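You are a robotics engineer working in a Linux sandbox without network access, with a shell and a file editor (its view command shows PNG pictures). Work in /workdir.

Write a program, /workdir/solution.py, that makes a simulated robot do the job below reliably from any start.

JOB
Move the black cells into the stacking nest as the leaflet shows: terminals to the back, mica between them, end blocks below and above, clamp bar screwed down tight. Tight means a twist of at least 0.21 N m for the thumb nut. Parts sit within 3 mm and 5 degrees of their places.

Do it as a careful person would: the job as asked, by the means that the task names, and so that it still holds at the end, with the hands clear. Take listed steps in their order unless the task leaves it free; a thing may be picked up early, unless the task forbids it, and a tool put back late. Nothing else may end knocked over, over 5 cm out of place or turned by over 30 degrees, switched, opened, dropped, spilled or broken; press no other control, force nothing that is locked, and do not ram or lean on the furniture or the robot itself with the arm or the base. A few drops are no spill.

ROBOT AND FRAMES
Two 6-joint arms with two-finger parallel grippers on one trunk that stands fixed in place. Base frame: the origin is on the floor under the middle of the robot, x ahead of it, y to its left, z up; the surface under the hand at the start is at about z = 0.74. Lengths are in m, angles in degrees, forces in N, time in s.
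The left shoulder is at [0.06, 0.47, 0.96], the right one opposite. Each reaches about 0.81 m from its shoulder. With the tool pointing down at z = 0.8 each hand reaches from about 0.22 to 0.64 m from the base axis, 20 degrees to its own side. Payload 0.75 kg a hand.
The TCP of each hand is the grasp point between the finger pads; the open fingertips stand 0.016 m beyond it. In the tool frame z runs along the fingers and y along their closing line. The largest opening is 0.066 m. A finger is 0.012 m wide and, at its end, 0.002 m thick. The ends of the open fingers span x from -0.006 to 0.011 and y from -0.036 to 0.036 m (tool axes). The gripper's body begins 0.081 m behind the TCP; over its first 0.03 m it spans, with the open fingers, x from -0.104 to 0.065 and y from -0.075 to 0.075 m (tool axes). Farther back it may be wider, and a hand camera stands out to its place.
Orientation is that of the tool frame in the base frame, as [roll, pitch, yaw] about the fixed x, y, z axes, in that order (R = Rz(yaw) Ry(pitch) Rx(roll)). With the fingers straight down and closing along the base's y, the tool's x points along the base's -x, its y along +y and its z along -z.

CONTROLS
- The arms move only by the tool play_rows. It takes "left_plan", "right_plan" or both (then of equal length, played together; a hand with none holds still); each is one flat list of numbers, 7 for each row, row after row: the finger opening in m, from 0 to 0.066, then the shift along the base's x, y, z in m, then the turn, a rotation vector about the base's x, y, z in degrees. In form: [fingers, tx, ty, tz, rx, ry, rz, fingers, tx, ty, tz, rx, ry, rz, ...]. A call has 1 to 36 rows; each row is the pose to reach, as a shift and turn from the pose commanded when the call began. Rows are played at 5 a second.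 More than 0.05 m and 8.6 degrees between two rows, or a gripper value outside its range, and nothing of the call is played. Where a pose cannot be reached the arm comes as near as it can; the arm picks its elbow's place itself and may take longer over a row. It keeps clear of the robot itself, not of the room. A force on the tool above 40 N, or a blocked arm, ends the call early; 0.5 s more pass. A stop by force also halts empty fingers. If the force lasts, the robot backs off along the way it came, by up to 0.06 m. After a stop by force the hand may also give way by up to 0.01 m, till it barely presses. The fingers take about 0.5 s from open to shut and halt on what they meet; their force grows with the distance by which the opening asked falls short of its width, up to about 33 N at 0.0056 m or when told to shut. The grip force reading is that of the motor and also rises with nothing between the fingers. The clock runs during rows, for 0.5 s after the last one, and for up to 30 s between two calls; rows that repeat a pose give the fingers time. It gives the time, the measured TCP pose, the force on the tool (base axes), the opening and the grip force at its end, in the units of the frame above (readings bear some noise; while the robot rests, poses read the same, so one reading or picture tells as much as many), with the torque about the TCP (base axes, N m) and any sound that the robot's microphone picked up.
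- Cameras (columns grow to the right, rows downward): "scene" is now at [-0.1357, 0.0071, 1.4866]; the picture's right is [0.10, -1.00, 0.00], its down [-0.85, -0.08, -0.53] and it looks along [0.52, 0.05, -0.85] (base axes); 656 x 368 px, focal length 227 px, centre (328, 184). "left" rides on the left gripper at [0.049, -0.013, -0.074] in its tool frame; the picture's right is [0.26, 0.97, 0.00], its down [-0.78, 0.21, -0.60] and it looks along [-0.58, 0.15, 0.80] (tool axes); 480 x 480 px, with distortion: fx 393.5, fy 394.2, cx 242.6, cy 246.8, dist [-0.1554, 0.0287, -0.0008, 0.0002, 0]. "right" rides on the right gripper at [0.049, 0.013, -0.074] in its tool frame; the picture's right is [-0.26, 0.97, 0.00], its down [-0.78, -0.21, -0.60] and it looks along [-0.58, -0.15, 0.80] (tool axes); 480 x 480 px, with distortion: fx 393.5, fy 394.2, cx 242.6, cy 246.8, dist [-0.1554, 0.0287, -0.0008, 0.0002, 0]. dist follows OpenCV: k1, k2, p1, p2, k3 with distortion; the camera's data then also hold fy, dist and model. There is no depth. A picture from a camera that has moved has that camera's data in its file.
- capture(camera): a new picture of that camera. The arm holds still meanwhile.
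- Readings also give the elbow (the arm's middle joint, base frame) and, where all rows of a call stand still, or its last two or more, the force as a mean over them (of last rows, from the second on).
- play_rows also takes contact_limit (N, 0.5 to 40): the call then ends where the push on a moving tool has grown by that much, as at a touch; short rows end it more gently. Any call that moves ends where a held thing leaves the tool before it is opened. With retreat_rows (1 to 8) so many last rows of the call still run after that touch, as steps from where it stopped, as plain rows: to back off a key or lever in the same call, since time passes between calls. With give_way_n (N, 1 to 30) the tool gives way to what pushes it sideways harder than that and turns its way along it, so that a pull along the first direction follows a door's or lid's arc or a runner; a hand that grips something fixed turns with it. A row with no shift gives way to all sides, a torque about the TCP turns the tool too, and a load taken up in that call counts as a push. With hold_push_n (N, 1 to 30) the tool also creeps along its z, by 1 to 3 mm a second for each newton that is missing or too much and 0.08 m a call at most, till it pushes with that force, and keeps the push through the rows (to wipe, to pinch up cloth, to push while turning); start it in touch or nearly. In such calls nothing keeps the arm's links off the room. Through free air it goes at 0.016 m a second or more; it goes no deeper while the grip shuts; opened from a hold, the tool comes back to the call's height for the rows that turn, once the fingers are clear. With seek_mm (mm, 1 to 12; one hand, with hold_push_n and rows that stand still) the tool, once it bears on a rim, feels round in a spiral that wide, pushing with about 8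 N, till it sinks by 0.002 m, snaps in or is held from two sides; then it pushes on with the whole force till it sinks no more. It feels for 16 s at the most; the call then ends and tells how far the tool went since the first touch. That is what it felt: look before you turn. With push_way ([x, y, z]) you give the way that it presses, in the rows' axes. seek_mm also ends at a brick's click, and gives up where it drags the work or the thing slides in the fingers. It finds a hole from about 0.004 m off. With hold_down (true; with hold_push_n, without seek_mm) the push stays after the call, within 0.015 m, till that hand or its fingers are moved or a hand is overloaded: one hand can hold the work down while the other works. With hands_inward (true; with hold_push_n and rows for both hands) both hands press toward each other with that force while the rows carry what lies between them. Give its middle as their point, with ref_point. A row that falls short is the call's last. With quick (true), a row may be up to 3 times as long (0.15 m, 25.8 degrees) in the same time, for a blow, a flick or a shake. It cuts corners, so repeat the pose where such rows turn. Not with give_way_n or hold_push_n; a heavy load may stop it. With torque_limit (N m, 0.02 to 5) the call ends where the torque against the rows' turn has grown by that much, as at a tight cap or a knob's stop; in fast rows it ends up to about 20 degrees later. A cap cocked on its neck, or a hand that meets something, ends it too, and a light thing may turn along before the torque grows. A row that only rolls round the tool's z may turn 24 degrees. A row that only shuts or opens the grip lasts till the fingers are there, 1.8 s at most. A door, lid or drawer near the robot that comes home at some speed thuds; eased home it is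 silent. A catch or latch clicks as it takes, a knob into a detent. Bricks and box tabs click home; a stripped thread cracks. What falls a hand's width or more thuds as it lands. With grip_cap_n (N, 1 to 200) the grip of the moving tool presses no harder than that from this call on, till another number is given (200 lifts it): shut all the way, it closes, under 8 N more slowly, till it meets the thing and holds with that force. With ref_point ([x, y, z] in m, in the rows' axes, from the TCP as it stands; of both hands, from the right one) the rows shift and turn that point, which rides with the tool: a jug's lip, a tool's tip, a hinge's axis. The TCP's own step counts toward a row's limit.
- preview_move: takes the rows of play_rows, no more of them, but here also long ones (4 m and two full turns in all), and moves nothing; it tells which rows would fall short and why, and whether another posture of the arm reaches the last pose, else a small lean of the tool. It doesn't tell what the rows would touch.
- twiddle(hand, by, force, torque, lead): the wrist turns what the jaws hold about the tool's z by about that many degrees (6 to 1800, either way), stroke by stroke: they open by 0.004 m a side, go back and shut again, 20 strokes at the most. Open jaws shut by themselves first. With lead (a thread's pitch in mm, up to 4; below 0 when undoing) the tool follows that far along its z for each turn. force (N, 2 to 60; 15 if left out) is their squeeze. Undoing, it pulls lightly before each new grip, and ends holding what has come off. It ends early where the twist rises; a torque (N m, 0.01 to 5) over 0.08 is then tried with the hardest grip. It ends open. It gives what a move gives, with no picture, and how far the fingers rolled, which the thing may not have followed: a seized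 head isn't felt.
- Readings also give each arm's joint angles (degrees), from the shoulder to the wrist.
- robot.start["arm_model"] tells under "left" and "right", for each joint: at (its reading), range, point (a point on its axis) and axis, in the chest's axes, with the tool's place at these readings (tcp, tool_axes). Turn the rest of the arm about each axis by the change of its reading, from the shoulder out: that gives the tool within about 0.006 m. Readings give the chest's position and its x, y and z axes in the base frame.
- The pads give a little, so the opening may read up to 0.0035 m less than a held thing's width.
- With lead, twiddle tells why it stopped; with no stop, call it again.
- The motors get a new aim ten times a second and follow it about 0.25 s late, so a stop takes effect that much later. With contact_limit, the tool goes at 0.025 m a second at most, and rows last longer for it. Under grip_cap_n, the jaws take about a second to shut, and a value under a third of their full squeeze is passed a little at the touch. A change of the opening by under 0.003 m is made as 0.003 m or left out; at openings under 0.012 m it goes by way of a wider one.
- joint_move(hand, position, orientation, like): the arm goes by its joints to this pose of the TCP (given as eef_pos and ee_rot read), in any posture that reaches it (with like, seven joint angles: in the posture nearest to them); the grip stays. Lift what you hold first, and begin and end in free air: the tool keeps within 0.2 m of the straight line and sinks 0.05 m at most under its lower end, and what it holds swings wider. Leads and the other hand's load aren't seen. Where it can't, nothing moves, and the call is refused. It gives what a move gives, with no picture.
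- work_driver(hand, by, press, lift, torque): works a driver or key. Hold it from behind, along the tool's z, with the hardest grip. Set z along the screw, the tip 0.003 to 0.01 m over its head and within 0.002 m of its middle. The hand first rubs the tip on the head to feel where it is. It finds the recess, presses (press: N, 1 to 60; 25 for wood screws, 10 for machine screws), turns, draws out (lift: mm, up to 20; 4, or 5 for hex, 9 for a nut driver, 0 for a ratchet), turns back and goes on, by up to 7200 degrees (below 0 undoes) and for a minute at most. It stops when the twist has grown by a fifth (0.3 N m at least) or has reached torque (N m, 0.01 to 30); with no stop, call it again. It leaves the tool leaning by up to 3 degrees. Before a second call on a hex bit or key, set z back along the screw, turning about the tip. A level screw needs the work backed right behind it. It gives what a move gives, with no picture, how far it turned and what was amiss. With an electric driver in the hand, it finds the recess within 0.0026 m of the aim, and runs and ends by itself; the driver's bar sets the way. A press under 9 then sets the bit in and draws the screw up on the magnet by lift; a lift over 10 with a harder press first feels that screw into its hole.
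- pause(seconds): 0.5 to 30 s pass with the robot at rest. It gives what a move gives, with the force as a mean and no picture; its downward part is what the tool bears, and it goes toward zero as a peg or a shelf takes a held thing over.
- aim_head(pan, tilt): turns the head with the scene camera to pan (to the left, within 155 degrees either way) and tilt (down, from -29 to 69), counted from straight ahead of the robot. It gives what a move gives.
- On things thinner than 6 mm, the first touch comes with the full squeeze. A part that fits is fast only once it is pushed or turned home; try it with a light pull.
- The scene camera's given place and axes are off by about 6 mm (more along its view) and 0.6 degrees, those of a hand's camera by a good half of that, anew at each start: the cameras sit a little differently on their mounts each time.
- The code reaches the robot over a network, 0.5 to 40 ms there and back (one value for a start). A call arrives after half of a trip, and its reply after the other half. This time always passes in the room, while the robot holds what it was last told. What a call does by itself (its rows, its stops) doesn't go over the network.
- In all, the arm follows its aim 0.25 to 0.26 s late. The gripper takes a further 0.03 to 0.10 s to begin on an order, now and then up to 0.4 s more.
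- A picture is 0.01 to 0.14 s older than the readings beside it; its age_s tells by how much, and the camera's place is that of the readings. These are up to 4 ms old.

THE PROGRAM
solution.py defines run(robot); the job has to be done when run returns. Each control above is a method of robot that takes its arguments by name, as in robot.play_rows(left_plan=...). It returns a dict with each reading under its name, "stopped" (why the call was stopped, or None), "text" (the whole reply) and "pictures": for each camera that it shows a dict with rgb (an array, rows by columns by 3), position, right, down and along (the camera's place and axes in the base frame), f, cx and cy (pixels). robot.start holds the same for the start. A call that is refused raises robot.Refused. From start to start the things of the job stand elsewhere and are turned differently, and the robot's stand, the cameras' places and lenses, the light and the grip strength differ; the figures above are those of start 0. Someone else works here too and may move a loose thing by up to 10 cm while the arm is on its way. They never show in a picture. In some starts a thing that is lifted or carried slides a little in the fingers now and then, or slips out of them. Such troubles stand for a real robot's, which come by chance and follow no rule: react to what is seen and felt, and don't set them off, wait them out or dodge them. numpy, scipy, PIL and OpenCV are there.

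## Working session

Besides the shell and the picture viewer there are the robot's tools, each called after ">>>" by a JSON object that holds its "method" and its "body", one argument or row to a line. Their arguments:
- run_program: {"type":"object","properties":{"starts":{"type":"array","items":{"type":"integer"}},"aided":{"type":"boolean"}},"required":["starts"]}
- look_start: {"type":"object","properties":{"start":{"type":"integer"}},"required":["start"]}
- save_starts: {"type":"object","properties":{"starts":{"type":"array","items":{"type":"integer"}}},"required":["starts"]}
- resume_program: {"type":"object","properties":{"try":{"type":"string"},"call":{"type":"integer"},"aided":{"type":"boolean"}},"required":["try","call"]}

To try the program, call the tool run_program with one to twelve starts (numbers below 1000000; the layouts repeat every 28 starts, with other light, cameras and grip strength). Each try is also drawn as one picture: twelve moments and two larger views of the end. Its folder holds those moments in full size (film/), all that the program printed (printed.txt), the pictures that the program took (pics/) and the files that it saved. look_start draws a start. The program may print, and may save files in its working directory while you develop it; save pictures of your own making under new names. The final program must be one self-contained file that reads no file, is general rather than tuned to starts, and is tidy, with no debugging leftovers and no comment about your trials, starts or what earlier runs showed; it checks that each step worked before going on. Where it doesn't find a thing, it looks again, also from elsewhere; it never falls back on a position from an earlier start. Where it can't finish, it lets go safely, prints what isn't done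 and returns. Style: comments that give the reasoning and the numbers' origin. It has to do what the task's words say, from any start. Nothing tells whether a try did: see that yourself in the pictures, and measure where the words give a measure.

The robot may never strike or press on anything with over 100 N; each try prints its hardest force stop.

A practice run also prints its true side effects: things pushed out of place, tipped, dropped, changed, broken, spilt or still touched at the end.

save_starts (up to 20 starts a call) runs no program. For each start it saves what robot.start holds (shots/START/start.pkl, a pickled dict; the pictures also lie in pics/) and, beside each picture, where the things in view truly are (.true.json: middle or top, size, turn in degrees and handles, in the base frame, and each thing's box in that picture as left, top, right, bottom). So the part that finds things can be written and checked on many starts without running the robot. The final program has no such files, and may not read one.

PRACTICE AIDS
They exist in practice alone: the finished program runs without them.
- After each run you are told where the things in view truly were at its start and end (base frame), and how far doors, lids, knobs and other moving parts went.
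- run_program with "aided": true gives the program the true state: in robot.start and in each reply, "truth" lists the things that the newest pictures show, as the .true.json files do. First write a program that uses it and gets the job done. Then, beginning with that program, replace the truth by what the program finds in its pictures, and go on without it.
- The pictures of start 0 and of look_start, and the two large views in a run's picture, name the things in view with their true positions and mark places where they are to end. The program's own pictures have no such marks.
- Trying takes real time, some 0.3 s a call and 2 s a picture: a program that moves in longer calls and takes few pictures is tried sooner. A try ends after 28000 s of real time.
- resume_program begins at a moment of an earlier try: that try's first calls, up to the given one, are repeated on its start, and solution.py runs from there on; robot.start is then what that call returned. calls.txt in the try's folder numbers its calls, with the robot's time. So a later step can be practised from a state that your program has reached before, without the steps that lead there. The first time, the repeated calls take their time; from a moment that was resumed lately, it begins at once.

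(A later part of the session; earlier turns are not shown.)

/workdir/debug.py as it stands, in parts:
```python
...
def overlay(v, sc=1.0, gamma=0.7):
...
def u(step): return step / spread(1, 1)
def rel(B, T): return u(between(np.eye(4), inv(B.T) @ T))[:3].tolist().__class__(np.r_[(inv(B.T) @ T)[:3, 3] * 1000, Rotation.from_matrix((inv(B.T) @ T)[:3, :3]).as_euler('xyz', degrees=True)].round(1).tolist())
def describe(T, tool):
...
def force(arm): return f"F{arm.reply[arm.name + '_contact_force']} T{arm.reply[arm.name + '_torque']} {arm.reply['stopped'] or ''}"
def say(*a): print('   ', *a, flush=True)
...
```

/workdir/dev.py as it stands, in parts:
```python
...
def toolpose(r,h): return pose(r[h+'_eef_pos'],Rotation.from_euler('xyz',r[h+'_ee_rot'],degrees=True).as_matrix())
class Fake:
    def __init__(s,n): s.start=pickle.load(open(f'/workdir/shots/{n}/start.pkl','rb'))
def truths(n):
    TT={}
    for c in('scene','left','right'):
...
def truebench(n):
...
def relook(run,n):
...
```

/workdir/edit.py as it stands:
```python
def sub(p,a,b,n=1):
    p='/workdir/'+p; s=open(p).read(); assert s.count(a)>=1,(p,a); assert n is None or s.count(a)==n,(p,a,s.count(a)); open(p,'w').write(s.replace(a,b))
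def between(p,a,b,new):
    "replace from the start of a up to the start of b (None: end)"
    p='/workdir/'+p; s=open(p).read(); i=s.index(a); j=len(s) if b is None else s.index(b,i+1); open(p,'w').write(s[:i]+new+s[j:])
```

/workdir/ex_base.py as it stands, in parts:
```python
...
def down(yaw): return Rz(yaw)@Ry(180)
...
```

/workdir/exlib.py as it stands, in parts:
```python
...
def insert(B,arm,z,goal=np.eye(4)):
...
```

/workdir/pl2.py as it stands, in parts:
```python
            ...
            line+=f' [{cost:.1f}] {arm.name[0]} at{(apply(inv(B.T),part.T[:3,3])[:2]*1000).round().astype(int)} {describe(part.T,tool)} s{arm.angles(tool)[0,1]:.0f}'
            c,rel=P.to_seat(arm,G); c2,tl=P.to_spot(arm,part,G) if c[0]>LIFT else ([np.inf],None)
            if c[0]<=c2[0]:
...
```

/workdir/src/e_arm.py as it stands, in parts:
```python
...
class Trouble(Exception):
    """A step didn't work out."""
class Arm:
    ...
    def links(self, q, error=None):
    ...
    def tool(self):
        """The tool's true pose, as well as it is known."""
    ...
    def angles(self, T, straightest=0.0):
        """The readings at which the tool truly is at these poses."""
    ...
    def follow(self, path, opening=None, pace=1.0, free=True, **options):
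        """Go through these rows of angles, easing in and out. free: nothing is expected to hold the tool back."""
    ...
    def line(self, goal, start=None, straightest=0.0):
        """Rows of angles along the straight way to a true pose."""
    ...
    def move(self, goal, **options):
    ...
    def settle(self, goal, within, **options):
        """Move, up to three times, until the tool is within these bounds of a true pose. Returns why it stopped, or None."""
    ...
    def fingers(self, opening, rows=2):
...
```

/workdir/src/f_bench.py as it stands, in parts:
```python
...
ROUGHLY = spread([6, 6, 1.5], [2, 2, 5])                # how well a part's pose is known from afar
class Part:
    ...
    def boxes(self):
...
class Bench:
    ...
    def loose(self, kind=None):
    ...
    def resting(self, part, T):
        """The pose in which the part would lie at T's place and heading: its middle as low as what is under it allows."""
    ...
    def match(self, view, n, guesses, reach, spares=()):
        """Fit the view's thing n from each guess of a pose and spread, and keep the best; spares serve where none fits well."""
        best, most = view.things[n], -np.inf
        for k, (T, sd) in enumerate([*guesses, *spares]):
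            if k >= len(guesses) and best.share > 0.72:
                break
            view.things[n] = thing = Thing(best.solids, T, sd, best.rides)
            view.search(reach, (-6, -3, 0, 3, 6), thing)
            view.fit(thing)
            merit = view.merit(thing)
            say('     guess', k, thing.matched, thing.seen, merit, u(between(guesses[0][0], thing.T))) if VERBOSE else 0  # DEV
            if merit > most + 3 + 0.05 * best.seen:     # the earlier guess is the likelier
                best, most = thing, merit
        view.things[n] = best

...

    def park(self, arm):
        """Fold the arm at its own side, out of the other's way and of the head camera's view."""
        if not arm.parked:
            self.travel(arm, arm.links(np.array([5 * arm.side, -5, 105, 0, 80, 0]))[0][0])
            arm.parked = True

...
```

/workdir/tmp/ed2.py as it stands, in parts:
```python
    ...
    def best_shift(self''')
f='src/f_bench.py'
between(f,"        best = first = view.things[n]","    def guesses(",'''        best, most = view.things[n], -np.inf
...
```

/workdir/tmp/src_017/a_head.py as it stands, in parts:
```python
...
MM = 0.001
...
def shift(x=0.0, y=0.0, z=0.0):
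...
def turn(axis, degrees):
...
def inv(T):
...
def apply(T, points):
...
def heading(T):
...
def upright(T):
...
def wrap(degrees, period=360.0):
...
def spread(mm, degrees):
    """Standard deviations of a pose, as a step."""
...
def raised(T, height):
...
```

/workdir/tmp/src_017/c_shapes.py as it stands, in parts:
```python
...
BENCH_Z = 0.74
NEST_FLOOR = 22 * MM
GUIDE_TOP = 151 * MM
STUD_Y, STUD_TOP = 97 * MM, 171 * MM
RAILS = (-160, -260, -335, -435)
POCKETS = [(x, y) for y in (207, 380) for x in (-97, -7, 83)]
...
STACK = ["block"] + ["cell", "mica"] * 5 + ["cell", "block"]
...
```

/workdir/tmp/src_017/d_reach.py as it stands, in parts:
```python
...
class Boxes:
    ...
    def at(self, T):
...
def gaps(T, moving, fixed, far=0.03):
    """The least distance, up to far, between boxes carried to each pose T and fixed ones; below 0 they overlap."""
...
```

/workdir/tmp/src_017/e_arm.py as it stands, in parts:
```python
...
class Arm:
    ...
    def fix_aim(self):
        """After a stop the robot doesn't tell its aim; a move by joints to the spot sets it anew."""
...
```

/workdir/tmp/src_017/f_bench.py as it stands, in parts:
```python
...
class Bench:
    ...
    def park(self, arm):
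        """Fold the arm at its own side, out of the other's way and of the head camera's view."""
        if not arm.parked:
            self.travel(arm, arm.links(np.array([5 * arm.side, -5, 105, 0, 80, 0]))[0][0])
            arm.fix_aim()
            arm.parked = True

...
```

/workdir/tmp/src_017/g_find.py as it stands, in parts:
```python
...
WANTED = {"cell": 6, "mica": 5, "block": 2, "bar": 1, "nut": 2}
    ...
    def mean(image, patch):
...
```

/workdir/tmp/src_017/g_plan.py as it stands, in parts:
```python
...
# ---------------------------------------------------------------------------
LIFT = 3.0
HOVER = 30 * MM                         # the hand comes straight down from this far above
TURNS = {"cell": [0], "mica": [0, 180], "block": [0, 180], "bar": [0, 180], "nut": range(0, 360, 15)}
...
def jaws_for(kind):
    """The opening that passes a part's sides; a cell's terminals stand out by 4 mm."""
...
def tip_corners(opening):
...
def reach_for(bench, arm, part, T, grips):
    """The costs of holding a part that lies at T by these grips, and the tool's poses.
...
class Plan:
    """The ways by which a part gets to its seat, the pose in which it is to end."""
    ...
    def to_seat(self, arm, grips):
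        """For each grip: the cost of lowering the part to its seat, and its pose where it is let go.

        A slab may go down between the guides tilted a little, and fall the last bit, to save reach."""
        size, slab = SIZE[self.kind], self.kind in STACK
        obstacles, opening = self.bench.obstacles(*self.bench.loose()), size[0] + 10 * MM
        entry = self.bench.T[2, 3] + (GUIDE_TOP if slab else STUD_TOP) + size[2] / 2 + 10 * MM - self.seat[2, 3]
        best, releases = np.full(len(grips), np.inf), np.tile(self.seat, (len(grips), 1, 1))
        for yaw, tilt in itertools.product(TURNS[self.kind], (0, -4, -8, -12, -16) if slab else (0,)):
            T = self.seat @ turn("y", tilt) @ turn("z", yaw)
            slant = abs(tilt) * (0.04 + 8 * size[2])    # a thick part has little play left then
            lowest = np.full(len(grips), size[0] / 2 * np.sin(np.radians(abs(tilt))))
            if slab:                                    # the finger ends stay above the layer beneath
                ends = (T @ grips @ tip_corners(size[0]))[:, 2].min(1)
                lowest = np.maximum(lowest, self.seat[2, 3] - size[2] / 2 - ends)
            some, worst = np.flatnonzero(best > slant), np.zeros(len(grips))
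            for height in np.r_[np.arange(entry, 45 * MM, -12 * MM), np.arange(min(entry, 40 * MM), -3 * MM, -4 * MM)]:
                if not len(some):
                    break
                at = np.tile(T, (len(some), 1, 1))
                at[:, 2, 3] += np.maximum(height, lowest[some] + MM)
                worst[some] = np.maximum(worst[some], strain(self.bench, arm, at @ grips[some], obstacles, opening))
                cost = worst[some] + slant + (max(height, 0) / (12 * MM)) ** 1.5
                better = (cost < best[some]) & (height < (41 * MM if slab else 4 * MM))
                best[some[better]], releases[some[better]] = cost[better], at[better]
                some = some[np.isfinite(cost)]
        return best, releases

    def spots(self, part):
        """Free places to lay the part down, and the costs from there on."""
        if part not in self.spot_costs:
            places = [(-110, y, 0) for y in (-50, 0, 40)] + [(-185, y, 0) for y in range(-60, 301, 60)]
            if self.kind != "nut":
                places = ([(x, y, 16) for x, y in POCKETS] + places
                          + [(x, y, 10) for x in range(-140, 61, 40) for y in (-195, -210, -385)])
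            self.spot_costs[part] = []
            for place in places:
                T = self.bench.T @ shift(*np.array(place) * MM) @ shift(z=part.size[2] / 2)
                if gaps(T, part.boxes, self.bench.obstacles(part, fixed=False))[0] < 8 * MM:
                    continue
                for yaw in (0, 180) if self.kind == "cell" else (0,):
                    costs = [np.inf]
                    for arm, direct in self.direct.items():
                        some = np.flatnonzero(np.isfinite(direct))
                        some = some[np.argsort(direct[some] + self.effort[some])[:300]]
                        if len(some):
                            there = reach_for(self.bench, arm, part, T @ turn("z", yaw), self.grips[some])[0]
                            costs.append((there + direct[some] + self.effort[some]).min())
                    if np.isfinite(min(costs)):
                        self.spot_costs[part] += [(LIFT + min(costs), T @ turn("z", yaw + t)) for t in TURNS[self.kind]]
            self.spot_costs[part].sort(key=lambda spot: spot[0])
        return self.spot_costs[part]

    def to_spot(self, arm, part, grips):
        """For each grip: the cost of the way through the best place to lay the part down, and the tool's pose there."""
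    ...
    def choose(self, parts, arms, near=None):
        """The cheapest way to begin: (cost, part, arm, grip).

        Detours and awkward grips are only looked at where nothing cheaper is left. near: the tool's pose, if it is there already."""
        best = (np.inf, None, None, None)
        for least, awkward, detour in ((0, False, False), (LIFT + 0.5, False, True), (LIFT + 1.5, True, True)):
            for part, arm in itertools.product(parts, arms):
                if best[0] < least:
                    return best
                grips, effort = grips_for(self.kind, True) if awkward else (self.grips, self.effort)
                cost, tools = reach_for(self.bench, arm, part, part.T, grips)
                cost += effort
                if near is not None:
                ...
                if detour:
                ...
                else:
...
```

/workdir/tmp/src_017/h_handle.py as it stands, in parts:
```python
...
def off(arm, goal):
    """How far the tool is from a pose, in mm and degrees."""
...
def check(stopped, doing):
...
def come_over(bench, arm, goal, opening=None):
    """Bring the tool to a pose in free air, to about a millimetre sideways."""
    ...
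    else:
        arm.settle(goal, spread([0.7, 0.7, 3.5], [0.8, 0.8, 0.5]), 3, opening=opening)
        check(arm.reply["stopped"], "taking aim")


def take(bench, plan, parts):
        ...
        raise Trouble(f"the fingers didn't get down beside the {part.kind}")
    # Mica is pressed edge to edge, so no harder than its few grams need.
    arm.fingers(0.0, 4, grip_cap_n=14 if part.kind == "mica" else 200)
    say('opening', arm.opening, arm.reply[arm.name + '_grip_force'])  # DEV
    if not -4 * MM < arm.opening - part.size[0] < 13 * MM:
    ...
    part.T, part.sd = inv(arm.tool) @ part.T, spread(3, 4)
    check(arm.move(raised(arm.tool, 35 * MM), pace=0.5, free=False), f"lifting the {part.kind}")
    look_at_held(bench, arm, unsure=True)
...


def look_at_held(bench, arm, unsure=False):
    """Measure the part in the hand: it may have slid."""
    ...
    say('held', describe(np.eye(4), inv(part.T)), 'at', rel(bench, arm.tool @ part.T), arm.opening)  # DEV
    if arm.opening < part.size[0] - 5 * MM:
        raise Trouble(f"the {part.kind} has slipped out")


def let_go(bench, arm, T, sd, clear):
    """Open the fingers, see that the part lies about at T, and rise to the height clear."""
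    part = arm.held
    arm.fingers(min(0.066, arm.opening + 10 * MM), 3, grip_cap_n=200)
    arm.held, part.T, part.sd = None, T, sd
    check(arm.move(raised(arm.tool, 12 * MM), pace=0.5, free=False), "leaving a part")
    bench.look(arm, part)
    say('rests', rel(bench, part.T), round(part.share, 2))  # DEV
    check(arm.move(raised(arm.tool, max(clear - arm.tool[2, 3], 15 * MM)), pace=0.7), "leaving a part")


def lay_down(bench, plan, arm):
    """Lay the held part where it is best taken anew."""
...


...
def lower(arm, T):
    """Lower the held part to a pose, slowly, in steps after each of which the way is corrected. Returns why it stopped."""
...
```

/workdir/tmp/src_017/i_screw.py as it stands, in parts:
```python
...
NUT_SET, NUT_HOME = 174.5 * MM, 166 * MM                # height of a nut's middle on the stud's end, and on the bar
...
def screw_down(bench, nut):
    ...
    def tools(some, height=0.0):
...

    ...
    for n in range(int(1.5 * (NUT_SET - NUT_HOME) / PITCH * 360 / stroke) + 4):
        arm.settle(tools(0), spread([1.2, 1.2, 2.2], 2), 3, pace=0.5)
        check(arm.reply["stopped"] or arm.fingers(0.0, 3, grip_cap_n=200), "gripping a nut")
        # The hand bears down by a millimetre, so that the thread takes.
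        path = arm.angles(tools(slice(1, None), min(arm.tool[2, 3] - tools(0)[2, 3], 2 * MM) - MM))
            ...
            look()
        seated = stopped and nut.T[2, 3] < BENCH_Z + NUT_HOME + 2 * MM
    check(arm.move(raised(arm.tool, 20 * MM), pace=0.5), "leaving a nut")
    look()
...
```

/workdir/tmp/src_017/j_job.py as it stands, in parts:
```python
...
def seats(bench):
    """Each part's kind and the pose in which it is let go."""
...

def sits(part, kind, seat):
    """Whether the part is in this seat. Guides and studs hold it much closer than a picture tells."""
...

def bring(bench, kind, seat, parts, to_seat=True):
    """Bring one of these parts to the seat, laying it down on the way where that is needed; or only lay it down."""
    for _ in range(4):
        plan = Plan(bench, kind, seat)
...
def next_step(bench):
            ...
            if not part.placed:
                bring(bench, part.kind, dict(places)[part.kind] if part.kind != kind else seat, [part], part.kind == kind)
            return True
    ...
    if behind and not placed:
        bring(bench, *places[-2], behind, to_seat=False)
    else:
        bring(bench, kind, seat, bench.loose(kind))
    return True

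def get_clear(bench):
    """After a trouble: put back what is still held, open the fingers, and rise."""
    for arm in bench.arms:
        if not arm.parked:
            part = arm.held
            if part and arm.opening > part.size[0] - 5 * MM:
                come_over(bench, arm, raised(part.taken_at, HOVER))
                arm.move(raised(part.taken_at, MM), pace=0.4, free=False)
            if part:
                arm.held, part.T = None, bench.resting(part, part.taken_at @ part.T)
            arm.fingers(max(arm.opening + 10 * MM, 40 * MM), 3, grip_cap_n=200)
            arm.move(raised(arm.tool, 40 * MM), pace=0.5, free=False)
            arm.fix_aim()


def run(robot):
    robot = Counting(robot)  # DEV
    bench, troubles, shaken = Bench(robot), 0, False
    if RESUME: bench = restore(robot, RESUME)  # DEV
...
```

```bash
cd /workdir; cat > t7.py <<'E'
import dev
from dev import *
dev.VERBOSE=True
out=[]
for run,n in (('017_start0',10),('017_start0',23),('017_start13',171),('017_start3',362),('017_start13',116)):
    print(run,n); B,v=relook(run,n); a=[a for a in B.arms if a.held][0]; print('  ->',describe(np.eye(4),inv(a.held.T))); out.append(overlay(v))
cv2.imwrite('tmp/a.png',np.hstack(out[:3]))
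E
python3 t7.py | cut -c1-150
```

```text
017_start0 10
         guess 0 55 87 195 [ 0.6  0.4  0.3  0.2 -0.7  0.3]
         guess 1 55 88 194 [ 1.1  0.4  0.   0.  -0.8  0.5]
         guess 2 58 81 182 [ 2.1  3.1 -4.5  1.1  0.5  0.1]
         guess 3 55 87 195 [ 0.9  0.5  0.4  0.5 -0.9  0.2]
         guess 4 47 83 181 [-9.5  0.3  7.4 -0.7 -0.7  1. ]
         guess 5 51 88 181 [ 6.3 -0.1 -4.9 -3.6 -1.   3.3]
         guess 6 11 71 39 [-12.6  -0.4 -11.4  -0.2  13.8   0.8]
         guess 7 28 103 123 [  7.    4.7  12.5   1.7 -17.6   5.6]
         guess 8 0 0 0 [-22.1   0.3 -16.8  -0.   28.5   1.8]
         guess 9 11 90 95 [ 10.3   2.8  23.1   0.9 -31.2   4.3]
         guess 10 25 115 -286 [-37.3   2.1 -20.3  -1.7  40.5  -1.2]
         guess 11 6 99 0 [ 10.8   1.3  39.2  -0.9 -44.    1.7]
         guess 12 105 143 -172 [-56.    4.2 -18.3   2.4  60.8   1.1]
         guess 13 4 92 -30 [  5.    0.2  57.4  -1.6 -63.2   0.5]
  look0 c34 right fix 53/54 d=[-1.9 -0.7 -0.8 -0.5  0.3  0.7] | 58/91 d=[ 0.6  0.4  0.4  0.2 -0.7  0.3]
  -> lean36.0 tilt-1.1 yaw179.6 x0.1 al52.9 d-1.3
017_start0 23
         guess 0 48 78 165 [-0.3  0.4 -0.3  0.6  1.1  0.7]
         guess 1 50 78 164 [-0.3  0.4 -0.3  0.9  1.2  0.7]
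         guess 2 30 54 141 [-4.5 -2.3 -4.4 -1.   7.8 -1.7]
         guess 3 38 77 135 [ 1.1 -1.2  1.6  1.  -1.2 -2.5]
         guess 4 49 77 163 [-9.4  0.1  7.5  0.9  1.2  0.7]
         guess 5 49 87 154 [ 8.9  0.8 -8.   0.9  1.2  0.8]
         guess 6 6 61 -76 [-10.6  -0.7  -9.4  -0.1  20.6  -0.1]
         guess 7 24 96 100 [  7.5   4.4  11.8   3.3 -17.1   5.5]
         guess 8 1 70 -298 [-23.8  -0.5 -15.9  -0.2  30.   -0.6]
         guess 9 6 95 19 [ 12.1   2.7  24.1   1.9 -30.1   2.9]
         guess 10 86 146 -232 [-39.3  -2.2 -18.8  -3.9  39.   -2.9]
         guess 11 3 96 -23 [ 13.7  -0.5  39.8   0.4 -45.3  -0.3]
         guess 12 73 126 -202 [-59.6   1.3 -16.2   2.1  57.9  -0.7]
         guess 13 6 84 -53 [  8.6  -0.1  59.9  -0.  -63.3   0.2]
  look1 c74 right fix 32/34 d=[-0.1 -0.1 -0.2 -0.  -0.   0. ] | 49/78 d=[-0.3  0.4 -0.3  0.6  1.1  0.7]
  -> lean40.0 tilt0.4 yaw-178.5 x-0.6 al55.3 d-1.7
017_start13 171
         guess 0 20 50 64 [0.3 0.  0.2 0.7 5.7 0.6]
         guess 1 34 55 86 [ 0.9  0.5  0.6  2.1  6.4 -0.2]
         guess 2 20 61 47 [-0.6 -0.7  0.7  0.9  8.9 -1. ]
         guess 3 24 83 37 [-0.8 -1.2 -1.4  7.  -3.3  4.4]
         guess 4 45 75 68 [-6.  -0.1  8.   2.   6.   0.9]
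         guess 5 31 56 76 [ 8.6  0.3 -8.4  2.4  6.5 -0.4]
         guess 6 4 100 -145 [ 1.8 -0.1  1.8  2.5 17.2 -0.6]
         guess 7 4 86 -20 [ -1.6   2.   -3.1   3.8 -17.    2.2]
         guess 8 1 98 -292 [ 2.6  0.5  2.2  3.  29.4 -0.1]
         guess 9 1 86 -44 [ -1.2   1.5  -3.2   3.5 -29.8   2.6]
         guess 10 70 105 -206 [-5.  -0.1 -4.2 -0.1 36.  -2.3]
         guess 11 4 71 -43 [ -1.    2.1  -4.4   2.6 -44.6   1.9]
         guess 12 60 107 -118 [ 0.1  3.3  3.8  0.1 62.6 -4.5]
         guess 13 4 65 -79 [ -0.7   1.8  -5.5   1.9 -64.8   1.3]
  look2 c627 right fix 55/56 d=[-0.   0.1  0.1  0.  -0.   0. ] | 35/55 d=[ 0.8 -0.   0.7 -1.1  6.4 -0.6]
  -> lean49.8 tilt0.3 yaw178.8 x-0.1 al-5.7 d-0.3
017_start3 362
         guess 0 29 69 108 [ 0.5 -0.9  0.5 -0.2  0.2  0. ]
         guess 1 28 70 109 [ 0.5 -0.9  0.6  0.1  0.2 -0.2]
         guess 2 21 51 105 [-0.1 -1.4 -0.4 -0.6  9.  -1.9]
         guess 3 28 69 111 [ 0.3 -0.8  0.8  0.2 -0.2 -0.1]
         guess 4 37 79 120 [-11.   -0.7   9.8  -0.2  -0.1   0.2]
         guess 5 29 70 112 [ 9.8 -1.1 -6.9  0.1  0.1 -0.2]
         guess 6 42 105 -53 [ 1.1 -0.4  1.9  2.  19.1  0.3]
         guess 7 23 81 76 [  0.9   0.    4.3   2.2 -18.4   4.8]
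         guess 8 12 122 -285 [-1.1 -1.1 -1.3 -0.  28.8  1.7]
         guess 9 24 70 78 [ -0.8  -1.1   0.7   3.6 -28.2   7.1]
         guess 10 59 157 -146 [ 0.  -0.9 -3.5 -0.6 46.6  0.2]
         guess 11 25 68 61 [ -1.2  -1.6  -1.1   3.9 -41.3  10.6]
         guess 12 98 144 -83 [-5.4 -2.1 -1.5  4.4 58.7 -1. ]
         guess 13 12 65 -26 [ -2.3   0.5   0.2   1.8 -63.1  12.3]
  look3 c1323 right fix 103/111 d=[-0.9  1.2 -0.7  0.3  0.1  0.2] | 38/74 d=[-1.7 -0.6  2.2 -1.1 -0.1 -0.4]
  -> lean38.9 tilt0.6 yaw179.0 x-0.9 al-14.6 d2.8
017_start13 116
         guess 0 53 144 243 [1.  0.1 1.2 0.6 6.1 0.9]
         guess 1 46 140 228 [2.1 0.7 2.7 1.1 4.7 1.2]
         guess 2 130 132 439 [ 0.5  0.3  3.  -1.9 12.9 -0. ]
  look4 c429 right fix 211/227 d=[-0.  -0.5 -1.1  0.1  0.2 -0. ] | 128/129 d=[ 0.2  0.3  1.3 -2.4  4.9 -0.4]
  -> lean36.8 tilt1.7 yaw178.3 x0.1 al-12.0 d-4.1
```

View /workdir/tmp/a.png

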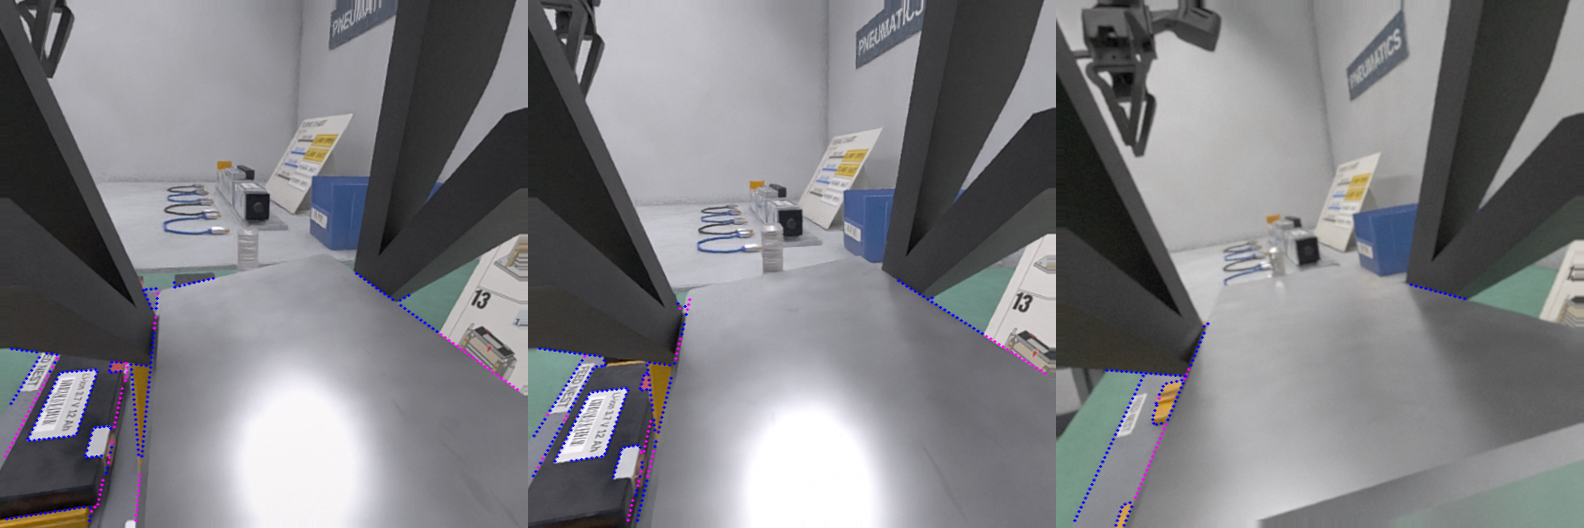

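```bash
cd /workdir; cat > tmp/ed3.py <<'E'
import sys; sys.path.insert(0,'/workdir')
from edit import *
f='src/f_bench.py'
sub(f,'''            if merit > most + 3 + 0.05 * best.seen:     # the earlier guess is the likelier
''','''            if merit > most + (3 + 0.05 * best.seen) * (1 if k < len(guesses) else 2.5):    # earlier guesses are likelier
''')
sub(f,'''    def park(self, arm):''','''    def rise(self, arm, height):
        """Go up, and a little aside where that gives more room: a hand that rubs on a guide jams if it is pulled straight up."""
        obstacles, best = self.obstacles(), (-np.inf, None)
        for x, y in itertools.product((0, -5 * MM, 5 * MM), repeat=2):
            aside = shift(x, y, min(height, 20 * MM)) @ arm.tool
            path = np.vstack([arm.line(aside), arm.line(raised(aside, max(height - 20 * MM, 0)), aside)])
            room = np.minimum(self.room(arm, path, obstacles, arm.opening), 9 * MM)
            if arm.held:
                room = np.minimum(room, gaps(arm.links(path)[0], arm.held.boxes.at(arm.held.T), obstacles) + 8 * MM)
            best = max(best, (room.mean() - 0.2 * np.hypot(x, y), path), key=lambda pair: pair[0])
        return arm.follow(best[1], pace=0.5, free=False)

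    def park(self, arm):''')
f='src/g_plan.py'
sub(f,"LIFT = 3.0","LIFT = 1.2")
sub(f,'''            slant = abs(tilt) * (0.04 + 8 * size[2])    # a thick part has little play left then
            lowest = np.full(len(grips), size[0] / 2 * np.sin(np.radians(abs(tilt))))
            if slab:                                    # the finger ends stay above the layer beneath
                ends = (T @ grips @ tip_corners(size[0]))[:, 2].min(1)
                lowest = np.maximum(lowest, self.seat[2, 3] - size[2] / 2 - ends)
            some, worst = np.flatnonzero(best > slant), np.zeros(len(grips))
''','''            awkward = blind + abs(tilt) * (0.08 + 8 * size[2])      # a thick part has little play left then
            lowest = np.full(len(grips), size[0] / 2 * np.sin(np.radians(abs(tilt))))
            if slab:                                    # the finger ends stay above the layer beneath, and between the guides
                ends = inv(self.seat) @ T @ grips @ tip_corners(size[0])
                lowest = np.maximum(lowest, -size[2] / 2 - ends[:, 2].min(1))
                room = GUIDE_Y - abs(ends[:, 1]).max(1)
                awkward += np.where(room > 4 * MM, np.maximum((12 * MM - room) / (6 * MM), 0) ** 2, np.inf)
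            some, worst = np.flatnonzero(best > awkward), np.zeros(len(grips))
''')
sub(f,"cost = worst[some] + slant + (max","cost = worst[some] + awkward[some] + (max")
sub(f,"(0, -4, -8, -12, -16) if slab","(0, -4, -8, -12) if slab")
sub(f,'''        for yaw, tilt in itertools.product(TURNS''','''        # Where the camera looks along the part, flatter than 30 degrees, the part hides the nest from it.
        blind = np.maximum((np.degrees(np.arccos(-(grips @ arm.mount)[:, 2, 2])) - 60) / 12, 0) ** 2
        for yaw, tilt in itertools.product(TURNS''')
between(f,"            places = [(-110","                for yaw in (0, 180) if self.kind",'''            places = [(-110, y, 0) for y in (-50, 0, 40)] + [(-185, y, 0) for y in range(-120, 301, 60)]
            if self.kind != "nut":
                places += [(x, y, 16) for x, y in POCKETS] + [(x, y, 10) for x in range(-140, 61, 40) for y in (-195, -210, -385)]
            places = [(self.bench.T @ shift(*np.array(place) * MM), None) for place in places]
            if self.kind in STACK:      # the clamp bar lies where both hands reach, and makes a good stand
                places += [(upright(bar.T) @ shift(0, y * MM, bar.size[2] / 2), bar) for y in (-36, 0, 36)
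                           for bar in self.bench.loose("bar") if bar.T[2, 2] > 0.999 and bar.T[2, 3] < BENCH_Z + 10 * MM]
            self.spot_costs[part] = []
            for T, stand in places:
                T = raised(T, part.size[2] / 2)
                if gaps(T, part.boxes, self.bench.obstacles(part, stand, fixed=False))[0] < 8 * MM:
                    continue
''')
sub(f,"(LIFT + 0.5, False, True), (LIFT + 1.5, True, True)","(LIFT + 0.3, False, True), (LIFT + 1.5, True, True)")
sub('src/c_shapes.py',"GUIDE_TOP = 151 * MM\n","GUIDE_Y, GUIDE_TOP = 63.4 * MM, 151 * MM    # where the corner guides begin, and their height\n")

f='src/h_handle.py'
sub(f,'''        arm.settle(goal, spread([0.7, 0.7, 3.5], [0.8, 0.8, 0.5]), 3, opening=opening)
        check(arm.reply["stopped"], "taking aim")
''','''        check(arm.settle(goal, spread([0.7, 0.7, 3.5], [0.8, 0.8, 0.5]), opening=opening), "taking aim")
''')
sub(f,'''    # Mica is pressed edge to edge, so no harder than its few grams need.
    arm.fingers(0.0, 4, grip_cap_n=14 if part.kind == "mica" else 200)
''','''    arm.fingers(0.0, 4)
''')
sub(f,'''check(arm.move(raised(arm.tool, 35 * MM), pace=0.5, free=False), f"lifting the {part.kind}")''','''check(bench.rise(arm, 35 * MM), f"lifting the {part.kind}")''')
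sub(f,'''    if arm.opening < part.size[0] - 5 * MM:
        raise Trouble(f"the {part.kind} has slipped out")
''','''    if not holds(arm):
        raise Trouble(f"the {part.kind} has slipped out")
''')
sub(f,'''def look_at_held(''','''def holds(arm):
    return arm.held is not None and arm.opening > arm.held.size[0] - 5 * MM


def look_at_held(''')
sub(f,"arm.opening + 10 * MM), 3, grip_cap_n=200)","arm.opening + 10 * MM), 3)")
sub(f,'''    check(arm.move(raised(arm.tool, 12 * MM), pace=0.5, free=False), "leaving a part")''','''    check(bench.rise(arm, 12 * MM), "leaving a part")''')
sub(f,'''    check(arm.move(raised(arm.tool, max(clear - arm.tool[2, 3], 15 * MM)), pace=0.7), "leaving a part")''','''    check(bench.rise(arm, max(clear - arm.tool[2, 3], 15 * MM)), "leaving a part")''')
between(f,"def lay_down(",None,'''def lower(arm, goal):
    """Lower the tool to a pose, slowly, in steps after each of which the way is corrected, or till something bears it."""
    for _ in range(6):
        left = arm.tool[2, 3] - goal[2, 3]
        if left < 2.5 * MM:
            break
        stopped = arm.move(raised(goal, left - 45 * MM if left > 60 * MM else 0), pace=0.4, free=False)
        say('  lower', u(between(goal, arm.tool)), force(arm))  # DEV
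        if stopped or arm.borne > 9:    # friction alone reads up to 5 N here
            break


def lay_down(bench, plan, arm):
    """Lay the held part where it is best taken anew, else where it came from."""
    part = arm.held
    cost, (tool,) = plan.to_spot(arm, part, inv(part.T)[None])
    T = (tool if np.isfinite(cost[0]) else part.taken_at) @ part.T
    say('lay', part.kind, rel(bench, T), cost)  # DEV
    for n in range(4):
        come_over(bench, arm, raised(T @ inv(part.T), 12 * MM if n else HOVER))
        look_at_held(bench, arm)
        if (off(arm, T @ inv(part.T)) < (2, 2, 40, 2, 2, 1.5)).all():
            break
    lower(arm, T @ inv(part.T))
    say('laid', rel(bench, arm.tool @ part.T), force(arm))  # DEV
    let_go(bench, arm, bench.resting(part, arm.tool @ part.T), ROUGHLY, 0)


def set_in(bench, plan, arm):
    """Lower the held part to its seat and let go. Where the grip won't do for that, the part stays in the hand."""
    part, slab = arm.held, plan.kind in STACK
    rim = bench.T[2, 3] + (GUIDE_TOP if slab else STUD_TOP)
    corners = np.array(list(itertools.product((-0.5, 0.5), (-0.5, 0.5), (-0.5,)))) * part.size
    # The guides' flare takes up 3 mm; the holes of bar and nuts have less than 1 mm to spare.
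    within = (1.2, 1.2, 0.7) if slab else (0.6, 0.6, 0.35 if plan.kind == "bar" else 180)
    planned, catches = None, 0
    for n in range(12):
        if planned is None or (abs(between(planned, inv(part.T)) / spread(2.5, 2)) > 1).any():
            planned = inv(part.T)
            cost, (release,) = plan.to_seat(arm, planned[None])
            say('to seat', cost, rel(bench, release))  # DEV
            if not np.isfinite(cost[0]) or cost[0] > LIFT + 1 and cost[0] > plan.to_spot(arm, part, planned[None])[0][0] + 1:
                return
            entry = raised(release, rim - apply(release, corners)[:, 2].min())
        come_over(bench, arm, raised(entry, (6 if n else 14) * MM) @ inv(part.T))
        look_at_held(bench, arm)
        error = abs(between(arm.tool @ part.T, entry) / spread(1, 1))
        if n == 0 or (error[[0, 1, 5]] > np.multiply(within, 1 + 0.15 * n)).any() or error[3:5].max() > 2:
            continue
        # First just past the rim: a part that catches there only turns in the fingers, and a corner stays up.
        grip = inv(part.T)
        inside = raised(release, max(rim - (14 if slab else 7) * MM - apply(release, corners)[:, 2].max(), 0))
        lower(arm, inside @ grip)
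        look_at_held(bench, arm)
        T = arm.tool @ part.T
        depths = [rim - apply(pose_, corners)[:, 2].max() for pose_ in (T, inside)]
        say('entered', np.array(depths) * 1000, u(between(inside, T)))  # DEV
        if depths[0] > 0.35 * depths[1] and abs(T[:2, 3] - inside[:2, 3]).max() < 5 * MM:
            lower(arm, release @ grip)
            if arm.tool[2, 3] < (release @ grip)[2, 3] + (15 if slab else 8) * MM:
                break
        say('caught')  # DEV
        check(arm.move(raised(arm.tool, rim + 8 * MM - apply(arm.tool @ part.T, corners)[:, 2].min()), pace=0.5, free=False),
              "backing out")
        catches += 1
        if catches == 4:                # a new grip is likelier to help than a fifth try
            return
    else:
        return
    say('release', rel(bench, arm.tool @ part.T), force(arm), 'room', bench.room(arm, arm.q, bench.obstacles(), arm.opening) * 1000, arm.q)  # DEV
    yaw = min(TURNS[plan.kind], key=lambda yaw: abs(wrap(heading(plan.seat) + yaw - heading(release))))
    let_go(bench, arm, plan.seat @ turn("z", yaw), spread([1, 1, 3], [2, 2, 1]), bench.T[2, 3] + 0.2)
''')
sub(f,"[rim - apply(pose_, corners)[:, 2].max() for pose_ in (T, inside)]","[rim - apply(at, corners)[:, 2].max() for at in (T, inside)]")

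f='src/i_screw.py'
sub(f,'''        arm.settle(tools(0), spread([1.2, 1.2, 2.2], 2), 3, pace=0.5)
        check(arm.reply["stopped"] or arm.fingers(0.0, 3, grip_cap_n=200), "gripping a nut")
''','''        check(arm.settle(tools(0), spread([1.2, 1.2, 2.2], 2), pace=0.5), "reaching for a nut")
        arm.fingers(0.0, 3)
''')
sub(f,"        arm.fix_aim()\n","")
sub(f,"seated = stopped and nut.T[2, 3] < BENCH_Z + NUT_HOME + 2 * MM","seated = stopped and nut.T[2, 3] < BENCH_Z + (NUT_HOME + NUT_SET) / 2     # higher up it would be cocked")
sub(f,'''check(arm.move(raised(arm.tool, 20 * MM), pace=0.5), "leaving a nut")''','''check(bench.rise(arm, 20 * MM), "leaving a nut")''')

f='src/j_job.py'
between(f,"def get_clear(","def run(",'''def get_clear(bench):
    """After a trouble: rise, and lay down what is still held."""
    for arm in bench.arms:
        if arm.parked:
            continue
        part = arm.held
        if not holds(arm):
            if part:
                arm.held, part.T = None, bench.resting(part, part.taken_at @ part.T)
            arm.fingers(max(arm.opening + 10 * MM, 40 * MM), 3)
        if bench.rise(arm, 40 * MM):    # the shoulder alone lifts the hand off whatever it rests on
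            arm.follow([arm.q - (0, 3, 0, 0, 0, 0)], pace=0.5, free=False)
        if arm.held:
            look_at_held(bench, arm, unsure=True)
            lay_down(bench, Plan(bench, part.kind, next_seat(bench, part.kind)), arm)


''')
sub(f,'''def sits(''','''def next_seat(bench, kind):
    return [seat for other, seat in seats(bench) if other == kind][WANTED[kind] - len(bench.loose(kind))]


def sits(''')
sub(f,'''                bring(bench, part.kind, dict(places)[part.kind] if part.kind != kind else seat, [part], part.kind == kind)''','''                bring(bench, [part], part.kind == kind)''')
sub(f,'''        bring(bench, *places[-2], behind, to_seat=False)''','''        bring(bench, behind, to_seat=False)''')
sub(f,'''        bring(bench, kind, seat, bench.loose(kind))''','''        bring(bench, bench.loose(kind))''')
sub(f,'''def bring(bench, kind, seat, parts, to_seat=True):
    """Bring one of these parts to the seat, laying it down on the way where that is needed; or only lay it down."""
''','''def bring(bench, parts, to_seat=True):
    """Bring one of these like parts to its seat, laying it down on the way where that is needed; or only lay it down."""
    kind = parts[0].kind
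    seat = next_seat(bench, kind)
''')
sub(f,"[WANTED[kind] - len(bench.loose(kind))]","[sum(p.placed and p.kind == kind for p in bench.parts)]")
E
python3 tmp/ed3.py; ./build.sh; sed -i 's/if c\[0\]>LIFT else/if c[0]>LIFT else/' pl2.py; (python3 pl2.py 0 3 > tmp/p1.txt &  python3 pl2.py 10 12 > tmp/p2.txt; wait); cat tmp/p1.txt tmp/p2.txt | sed 's/ x-\?0\.0//g; s/ tilt-\?0\.0//g; s/\.0 / /g' | cut -c1-210
```

```text
Traceback (most recent call last):
  File "/workdir/src/e_arm.py", line 134, in anchor
    self.note(self.robot.joint_move(hand=self.name, position=T[:3, 3].tolist(), like=self.reply[self.name + "_joint angles"],
              ^^^^^^^^^^^^^^^^^^^^^
AttributeError: 'Fake' object has no attribute 'joint_move'

During handling of the above exception, another exception occurred:

Traceback (most recent call last):
  File "/workdir/pl2.py", line 3, in <module>
    B=truebench(n); print('== start',n,B.T[:2,3].round(2).tolist()); z=NEST_FLOOR; t0=time.time(); legs=0
  File "/workdir/dev.py", line 13, in truebench
    B=Bench(Fake(n)); TT=truths(n)
  File "/workdir/src/f_bench.py", line 25, in __init__
    self.arms = [Arm(robot, "left"), Arm(robot, "right")]
                 ~~~^^^^^^^^^^^^^^^
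  File "/workdir/src/e_arm.py", line 28, in __init__
    self.anchor(np.full(6, -1))
    ~~~~~~~~~~~^^^^^^^^^^^^^^^^
  File "/workdir/src/e_arm.py", line 136, in anchor
    except self.robot.Refused:      # then the aim is about where the arm stopped
           ^^^^^^^^^^^^^^^^^^
AttributeError: 'Fake' object has no attribute 'Refused'
Traceback (most recent call last):
  File "/workdir/src/e_arm.py", line 134, in anchor
    self.note(self.robot.joint_move(hand=self.name, position=T[:3, 3].tolist(), like=self.reply[self.name + "_joint angles"],
              ^^^^^^^^^^^^^^^^^^^^^
AttributeError: 'Fake' object has no attribute 'joint_move'

During handling of the above exception, another exception occurred:

Traceback (most recent call last):
  File "/workdir/pl2.py", line 3, in <module>
    B=truebench(n); print('== start',n,B.T[:2,3].round(2).tolist()); z=NEST_FLOOR; t0=time.time(); legs=0
  File "/workdir/dev.py", line 13, in truebench
    B=Bench(Fake(n)); TT=truths(n)
  File "/workdir/src/f_bench.py", line 25, in __init__
    self.arms = [Arm(robot, "left"), Arm(robot, "right")]
                 ~~~^^^^^^^^^^^^^^^
  File "/workdir/src/e_arm.py", line 28, in __init__
    self.anchor(np.full(6, -1))
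    ~~~~~~~~~~~^^^^^^^^^^^^^^^^
  File "/workdir/src/e_arm.py", line 136, in anchor
    except self.robot.Refused:      # then the aim is about where the arm stopped
           ^^^^^^^^^^^^^^^^^^
AttributeError: 'Fake' object has no attribute 'Refused'
```

```bash
cd /workdir; python3 - <<'E'
from edit import *
sub('dev.py',"class Fake:\n","class Fake:\n    Refused=KeyError\n    def joint_move(s,**k): raise KeyError\n")
E
cat > pl4.py <<'E'
from dev import *
def short(T,tool):
    w=describe(T,tool).split(); v=[float(x.lstrip('leantiyawxd')) for x in w]
    return f'L{v[0]:.0f}a{v[4]:.0f}'+(f't{v[1]:.0f}' if abs(v[1])>1 else '')+(f'k{wrap(v[2],180):.0f}' if abs(wrap(v[2],180))>1 else '')
def sim(B,parts,to_seat=True):
    kind=parts[0].kind; seat=next_seat(B,kind); line=kind[0].upper() if kind!='bar' else 'BAR'; n=0
    for k in range(4):
        P=Plan(B,kind,seat); cost,part,arm,tool=P.choose(parts,B.arms)
        if part is None: line+=' NO WAY'; part=parts[0]; break
        n+=1; tool=reach_for(B,arm,part,part.T,tool[None])[1][0]; G=(inv(part.T)@tool)[None]; parts=[part]
        room=B.room(arm,arm.angles(tool),B.obstacles(part),jaws_for(kind))[0]*1000
        line+=(f'[{cost:.1f}]' if k==0 else '')+f' {arm.name[0]}{short(part.T,tool)}'+(f' room{room:.0f}' if room<7 else '')+(f' b{arm.angles(tool)[0,2]:.0f}' if arm.angles(tool)[0,2]<24 else '')
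        arm.held=part
        c,rl=P.to_seat(arm,G); c2,tl=P.to_spot(arm,part,G) if c[0]>LIFT+1 or not to_seat else ([np.inf],None)
        arm.held=None
        if to_seat and np.isfinite(c[0]) and c[0]<=c2[0]+1:
            d=(rl[0][2,3]-seat[2,3])*1000; t=np.degrees(np.arcsin(rl[0][2,0]))
            line+=(f' c{c[0]:.1f}' if c[0]>0.3 else '')+(f' drop{d:.0f}' if d>4 else '')+(f' tilt{t:.0f}' if abs(t)>1 else ''); break
        if not np.isfinite(c2[0]): line+=' NO SPOT'; break
        part.T=B.resting(part,tl[0]@inv(G[0])); line+=' >'+','.join(map(str,(apply(inv(B.T),part.T[:3,3])*1000).round().astype(int)))
        if not to_seat: return line,n
    part.T,part.placed=seat,True
    return line,n
for n in map(int,sys.argv[1:]):
    B=truebench(n); t0=time.time(); out=[]
    for nut in [nut for nut in B.loose("nut") if apply(inv(B.T), nut.T[:3, 3])[0] > 0]: out.append(sim(B,[nut],False))
    for kind,_ in seats(B):
        if B.loose(kind): out.append(sim(B,B.loose(kind)))
    print('==',n,B.T[:2,3].round(2).tolist(),'legs',sum(o[1] for o in out),'t',round(time.time()-t0),' | '.join(o[0] for o in out),flush=True)
E
(python3 pl4.py 0 3 26 > tmp/p1.txt &  python3 pl4.py 10 12 1 > tmp/p2.txt; wait); cat tmp/p1.txt tmp/p2.txt
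```

```text
== 0 [0.48, 0.05] legs 19 t 56 B[4.8] rL-0a-0 >-185,-120,12 lL27a-42 room6 c0.4 | C[1.4] lL21a-42 c0.4 drop4 | M[4.1] rL-0a-0 >-185,-120,7 lL-0a30 c1.0 drop4 | C[1.3] lL21a-42 | M[3.0] rL-0a0 >-185,-120,7 lL-0a24 c0.6 tilt4 | C[0.5] lL-9a6 drop4 | M[1.8] rL24a-12 c1.7 drop11 tilt12 | C[0.1] lL-15a-0 | M[1.4] rL-30a-12 c1.0 drop10 tilt-8 | C[0.0] lL-15a-0 | M[0.8] rL-36a-12 drop6 | C[0.0] lL-15a-0 | B[0.4] rL-33a-18 | BAR[0.4] lL18a6 room6 | N[0.0] lL-0a-0k60 | N[0.0] rL-15a0k24
== 3 [0.48, 0.05] legs 21 t 29 N[0.5] lL18a0k36 room7 >-185,60,9 | B[3.4] rL-9a0 >-107,0,18 lL27a-42 c0.4 | C[1.4] lL21a-42 c0.4 drop4 | M[2.3] rL-0a0 >-107,-36,14 lL21a-42 room6 drop5 | C[1.3] lL21a-42 | M[1.9] rL-0a0 >-107,-36,14 lL-3a-12 c0.5 | C[0.5] lL-9a6 drop4 | M[1.5] rL-0a-0 >-107,-36,14 lL-12a-6 drop5 | C[0.1] lL-15a-0 | M[1.4] rL-30a-12 c1.0 drop10 tilt-8 | C[0.0] lL-15a-0 | M[0.8] rL-36a12 drop6 | C[0.0] lL-15a-0 | B[6.1] rL-40a0k-27 room5 c0.5 drop4 | BAR[0.4] lL-18a0 room6 | N[0.0] lL-0a-0 | N[0.0] rL-15a0
== 26 [0.53, 0.1] legs 24 t 43 N[0.9] lL-30a-0k42 room5 >-185,-120,9 | B[3.5] lL-27a6 >-116,26,18 lL27a42 c0.4 | C[1.6] lL21a-42 c0.7 | M[2.5] rL10a-60 >-112,-46,14 lL21a42 c0.4 drop7 tilt-4 | C[0.9] lL-3a24 c0.8 drop4 | M[2.4] rL10a-60 >-112,-46,14 lL-3a12 c0.7 drop6 tilt4 | C[0.6] lL-9a12 | M[2.6] rL-30a-30 room6 >-112,-46,14 lL-12a6 drop5 | C[0.2] lL-15a6 | M[1.7] rL10a-60 >-112,-46,14 lL-18a0 drop5 | C[0.1] lL-18a0 | M[1.9] rL10a60 >-112,-46,14 lL15a-18 drop5 | C[0.1] lL21a-6 | B[4.0] rL-35a-60k-7 room7 >-112,-46,18 lL-18a0 | BAR[0.1] lL21a6 | N[0.0] lL-0a-0 | N[0.2] lL-33a0k-66
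== 10 [0.48, -0.15] legs 22 t 29 N[0.0] rL-12a-0k-36 >-185,-120,9 | B[1.5] rL27a-42 c0.4 | C[1.7] rL21a42 c0.3 drop4 | M[0.4] rL15a-36 drop5 | C[1.8] lL-21a-12 >-185,0,7 rL9a30 | M[0.1] rL3a-18 | C[1.4] lL-21a-12 >-185,0,7 rL-0a-12 | M[0.0] rL-0a-0 | C[1.5] lL-36a12 >-97,207,23 rL-9a-6 | M[0.0] rL-0a-0 | C[1.2] lL-0a-0 >-97,207,23 rL-9a-6 | M[0.0] rL-0a0 | C[1.2] lL-0a-0 >-97,207,23 rL-9a-6 | B[0.0] rL-0a-0 | BAR[0.0] rL-0a0 | N[0.0] rL-12a-0k78 | N[0.0] rL-0a0k12
== 12 [0.48, 0.15] legs 24 t 26 N[0.1] lL21a0k-18 >-110,-50,9 | N[0.0] lL-9a0k-72 >-185,-60,9 | B[1.3] lL21a-24 c1.1 tilt-4 | C[1.1] lL21a42 c0.3 drop4 | M[1.6] lL18a24 >-97,207,18 lL15a-36 drop5 | C[0.4] lL9a-30 | M[1.4] rL-0a0 >-140,-210,12 lL-0a18 | C[0.0] lL-0a12 | M[1.2] rL-0a-0 >-140,-210,12 lL-3a6 | C[0.0] lL-0a-0 | M[1.3] rL-18a-24 >-140,-210,12 lL-3a6 | C[0.0] lL-0a-0 | M[1.2] rL-0a0 >-140,-210,12 lL-3a6 | C[0.0] lL-0a-0 | B[6.8] rL55a-45k-20 room4 >-100,-210,16 lL-12a-0 | BAR[0.0] lL-0a-0 | N[0.0] lL-0a-0k-18 | N[0.0] lL-12a0
== 1 [0.53, -0.0] legs 17 t 92 B[6.9] rL36a48 c5.0 drop12 tilt12 | C[6.1] lL36a-48 c4.1 drop6 tilt12 | M[4.5] rL36a48 c3.0 drop9 tilt12 | C[6.1] lL36a-48 c4.1 drop6 tilt12 | M[4.0] rL15a-24 c3.9 drop16 tilt12 | C[3.8] lL21a18 c3.7 drop12 tilt8 | M[2.1] rL-18a-6 c2.0 drop10 tilt12 | C[2.5] lL-21a12 c2.4 drop5 tilt8 | M[1.4] rL-30a-12 c1.1 drop10 tilt-8 | C[2.3] lL-30a-0 c1.3 tilt4 | M[0.9] rL-36a12 c0.5 drop8 tilt4 | C[2.1] lL-0a-0 >-97,207,23 lL-39a-12 | B[1.4] rL-36a-18 drop4 | BAR[1.2] lL-36a48 room7 | N[0.0] lL-15a-0k-6 | N[0.3] rL-39a-0k-84
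```

```bash
cd /workdir; cat > t8.py <<'E'
from dev import *
for n in range(28):
    B=truebench(n); print(n,B.T[:2,3].round(2),*[f"{p.kind}{np.array(rel(B,p.T))[[0,1,5] if p.kind!='nut' else [0,1]].round().astype(int)}".replace('[ ','[').replace('  ',' ') for p in B.parts if p.kind in('bar','nut','block')])
B=truebench(0); P=Plan(B,'block',next_seat(B,'block'))
for c,T in P.spots(B.loose('block')[0])[::2]: print(round(c,1),rel(B,T)[:3],end='; ')
E
python3 t8.py
```

```text
0 [0.5 0.1] block[-146 -206  -2] block[124 -218  -2] bar[-107  0  0] nut[-175 200] nut[-162  2]
1 [ 0.5 -0. ] block[-153 -215  -4] block[107 -216  0] bar[-107  0  0] nut[-163 -39] nut[-175 158]
2 [0.5 0.1] block[-140 -210  0] block[116 -210  12] bar[-107  0  0] nut[-176 190] nut[-154  34]
3 [0.5 0.1] block[-162 -206  1] block[190 -197  1] bar[-107  0  0] nut[101 53] nut[-184 -21]
4 [0.5 0.1] block[-151 -219  2] block[135 -215 -20] bar[-107  0  0] nut[-184 318] nut[-172 -68]
5 [0.5 0.1] block[-168 -214  -2] block[125 -185 -23] bar[-112  -5  1] nut[-175  93] nut[-168  40]
6 [0.5 0.1] block[-151 -214  5] block[115 -210  0] bar[-107  0  0] nut[-160  70]
7 [0.4 0.1] block[-138 -217  -2] block[150 -182  1] bar[-107  0  0] nut[-156  19] nut[-155 -85]
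8 [0.5 0.1] block[-134 -209  3] block[171 -211  -2] bar[-107  0  0] nut[-175  86] nut[-163 -24]
9 [0.5 0.1] block[-156 -208 -11] block[111 -211 -10] bar[-107  0  0] nut[-175  26] nut[-174 264]
10 [ 0.5 -0.1] block[-128 -204  1] block[129 -208  -3] bar[-121  -2  -6] nut[-174 146] nut[128 -80]
11 [0.4 0.1] block[-137 -212  -9] block[108 -215  3] bar[-152  6  13] nut[109 -64] nut[-168 173]
12 [0.5 0.1] block[-140 -210  0] block[152 -241  0] bar[-145  -8  -1] nut[119 -37] nut[109 21]
13 [0.4 0.1] block[-136 -205  0] block[165 -208  5] bar[-107  0  0] nut[-169  39] nut[-160 -58]
14 [ 0.5 -0. ] block[-127 -211  2] block[124 -239  -3] bar[-122  5  0] nut[-179  -4] nut[-177 155]
15 [0.5 0.1] block[-157 -216  -2] block[186 -201  11] bar[-108  -8  6] nut[110 -28] nut[-178 -59]
16 [0.4 0.1] block[-140 -210  0] block[114 -192  4] bar[-100  -8  0] nut[-158  51] nut[-150 -31]
17 [ 0.5 -0. ] block[-154 -217  10] block[107 -208  -3] bar[-130  -6  4] nut[110 -76] nut[-175 178]
18 [0.5 0.1] block[-127 -204  0] block[144 -206  18] bar[-102  -2  1] nut[-166  89] nut[-153 -54]
19 [0.4 0.1] block[-132 -209  7] block[127 -240  -4] bar[-107  0  0] nut[-160 -45] nut[129 37]
20 [0.4 0.1] block[-146 -210  -7] block[146 -199  23] bar[-114  3  -5] nut[-169  -2] nut[142 34]
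21 [0.5 0.1] block[-131 -208  -3] block[121 -237  0] bar[-105  7  0] nut[-161 -95] nut[-174 -30]
22 [0.5 0.1] block[-144 -203  -7] block[156 -220 -28] bar[-107  0  0] nut[95 -98] nut[-178  78]
23 [ 0.4 -0.1] block[-145 -210  0] block[144 -199  19] bar[-147  -8  -3] nut[110 14] nut[154 -65]
24 [ 0.5 -0. ] block[-167 -142  -2] block[124 -207  -1] bar[-107  0  0] nut[-178 120] nut[-171  29]
25 [ 0.4 -0.1] block[-123 -192  0] block[212 -175 -30] bar[-111  5  2] nut[-170  -4] nut[-165 -69]
26 [0.5 0.1] block[-130 -218  14] block[113 -205  -4] bar[-114 -10  3] nut[-175  76] nut[119 23]
27 [0.5 0.1] block[-151 -186  11] block[130 -209 -11] bar[-110  -1  5] nut[-169 -35] nut[-184 209]
4.8 [-185.0, -120.0, 6.0]; 8.2 [-140.0, -195.0, 16.0]; 8.2 [-140.0, -210.0, 16.0]; 
```

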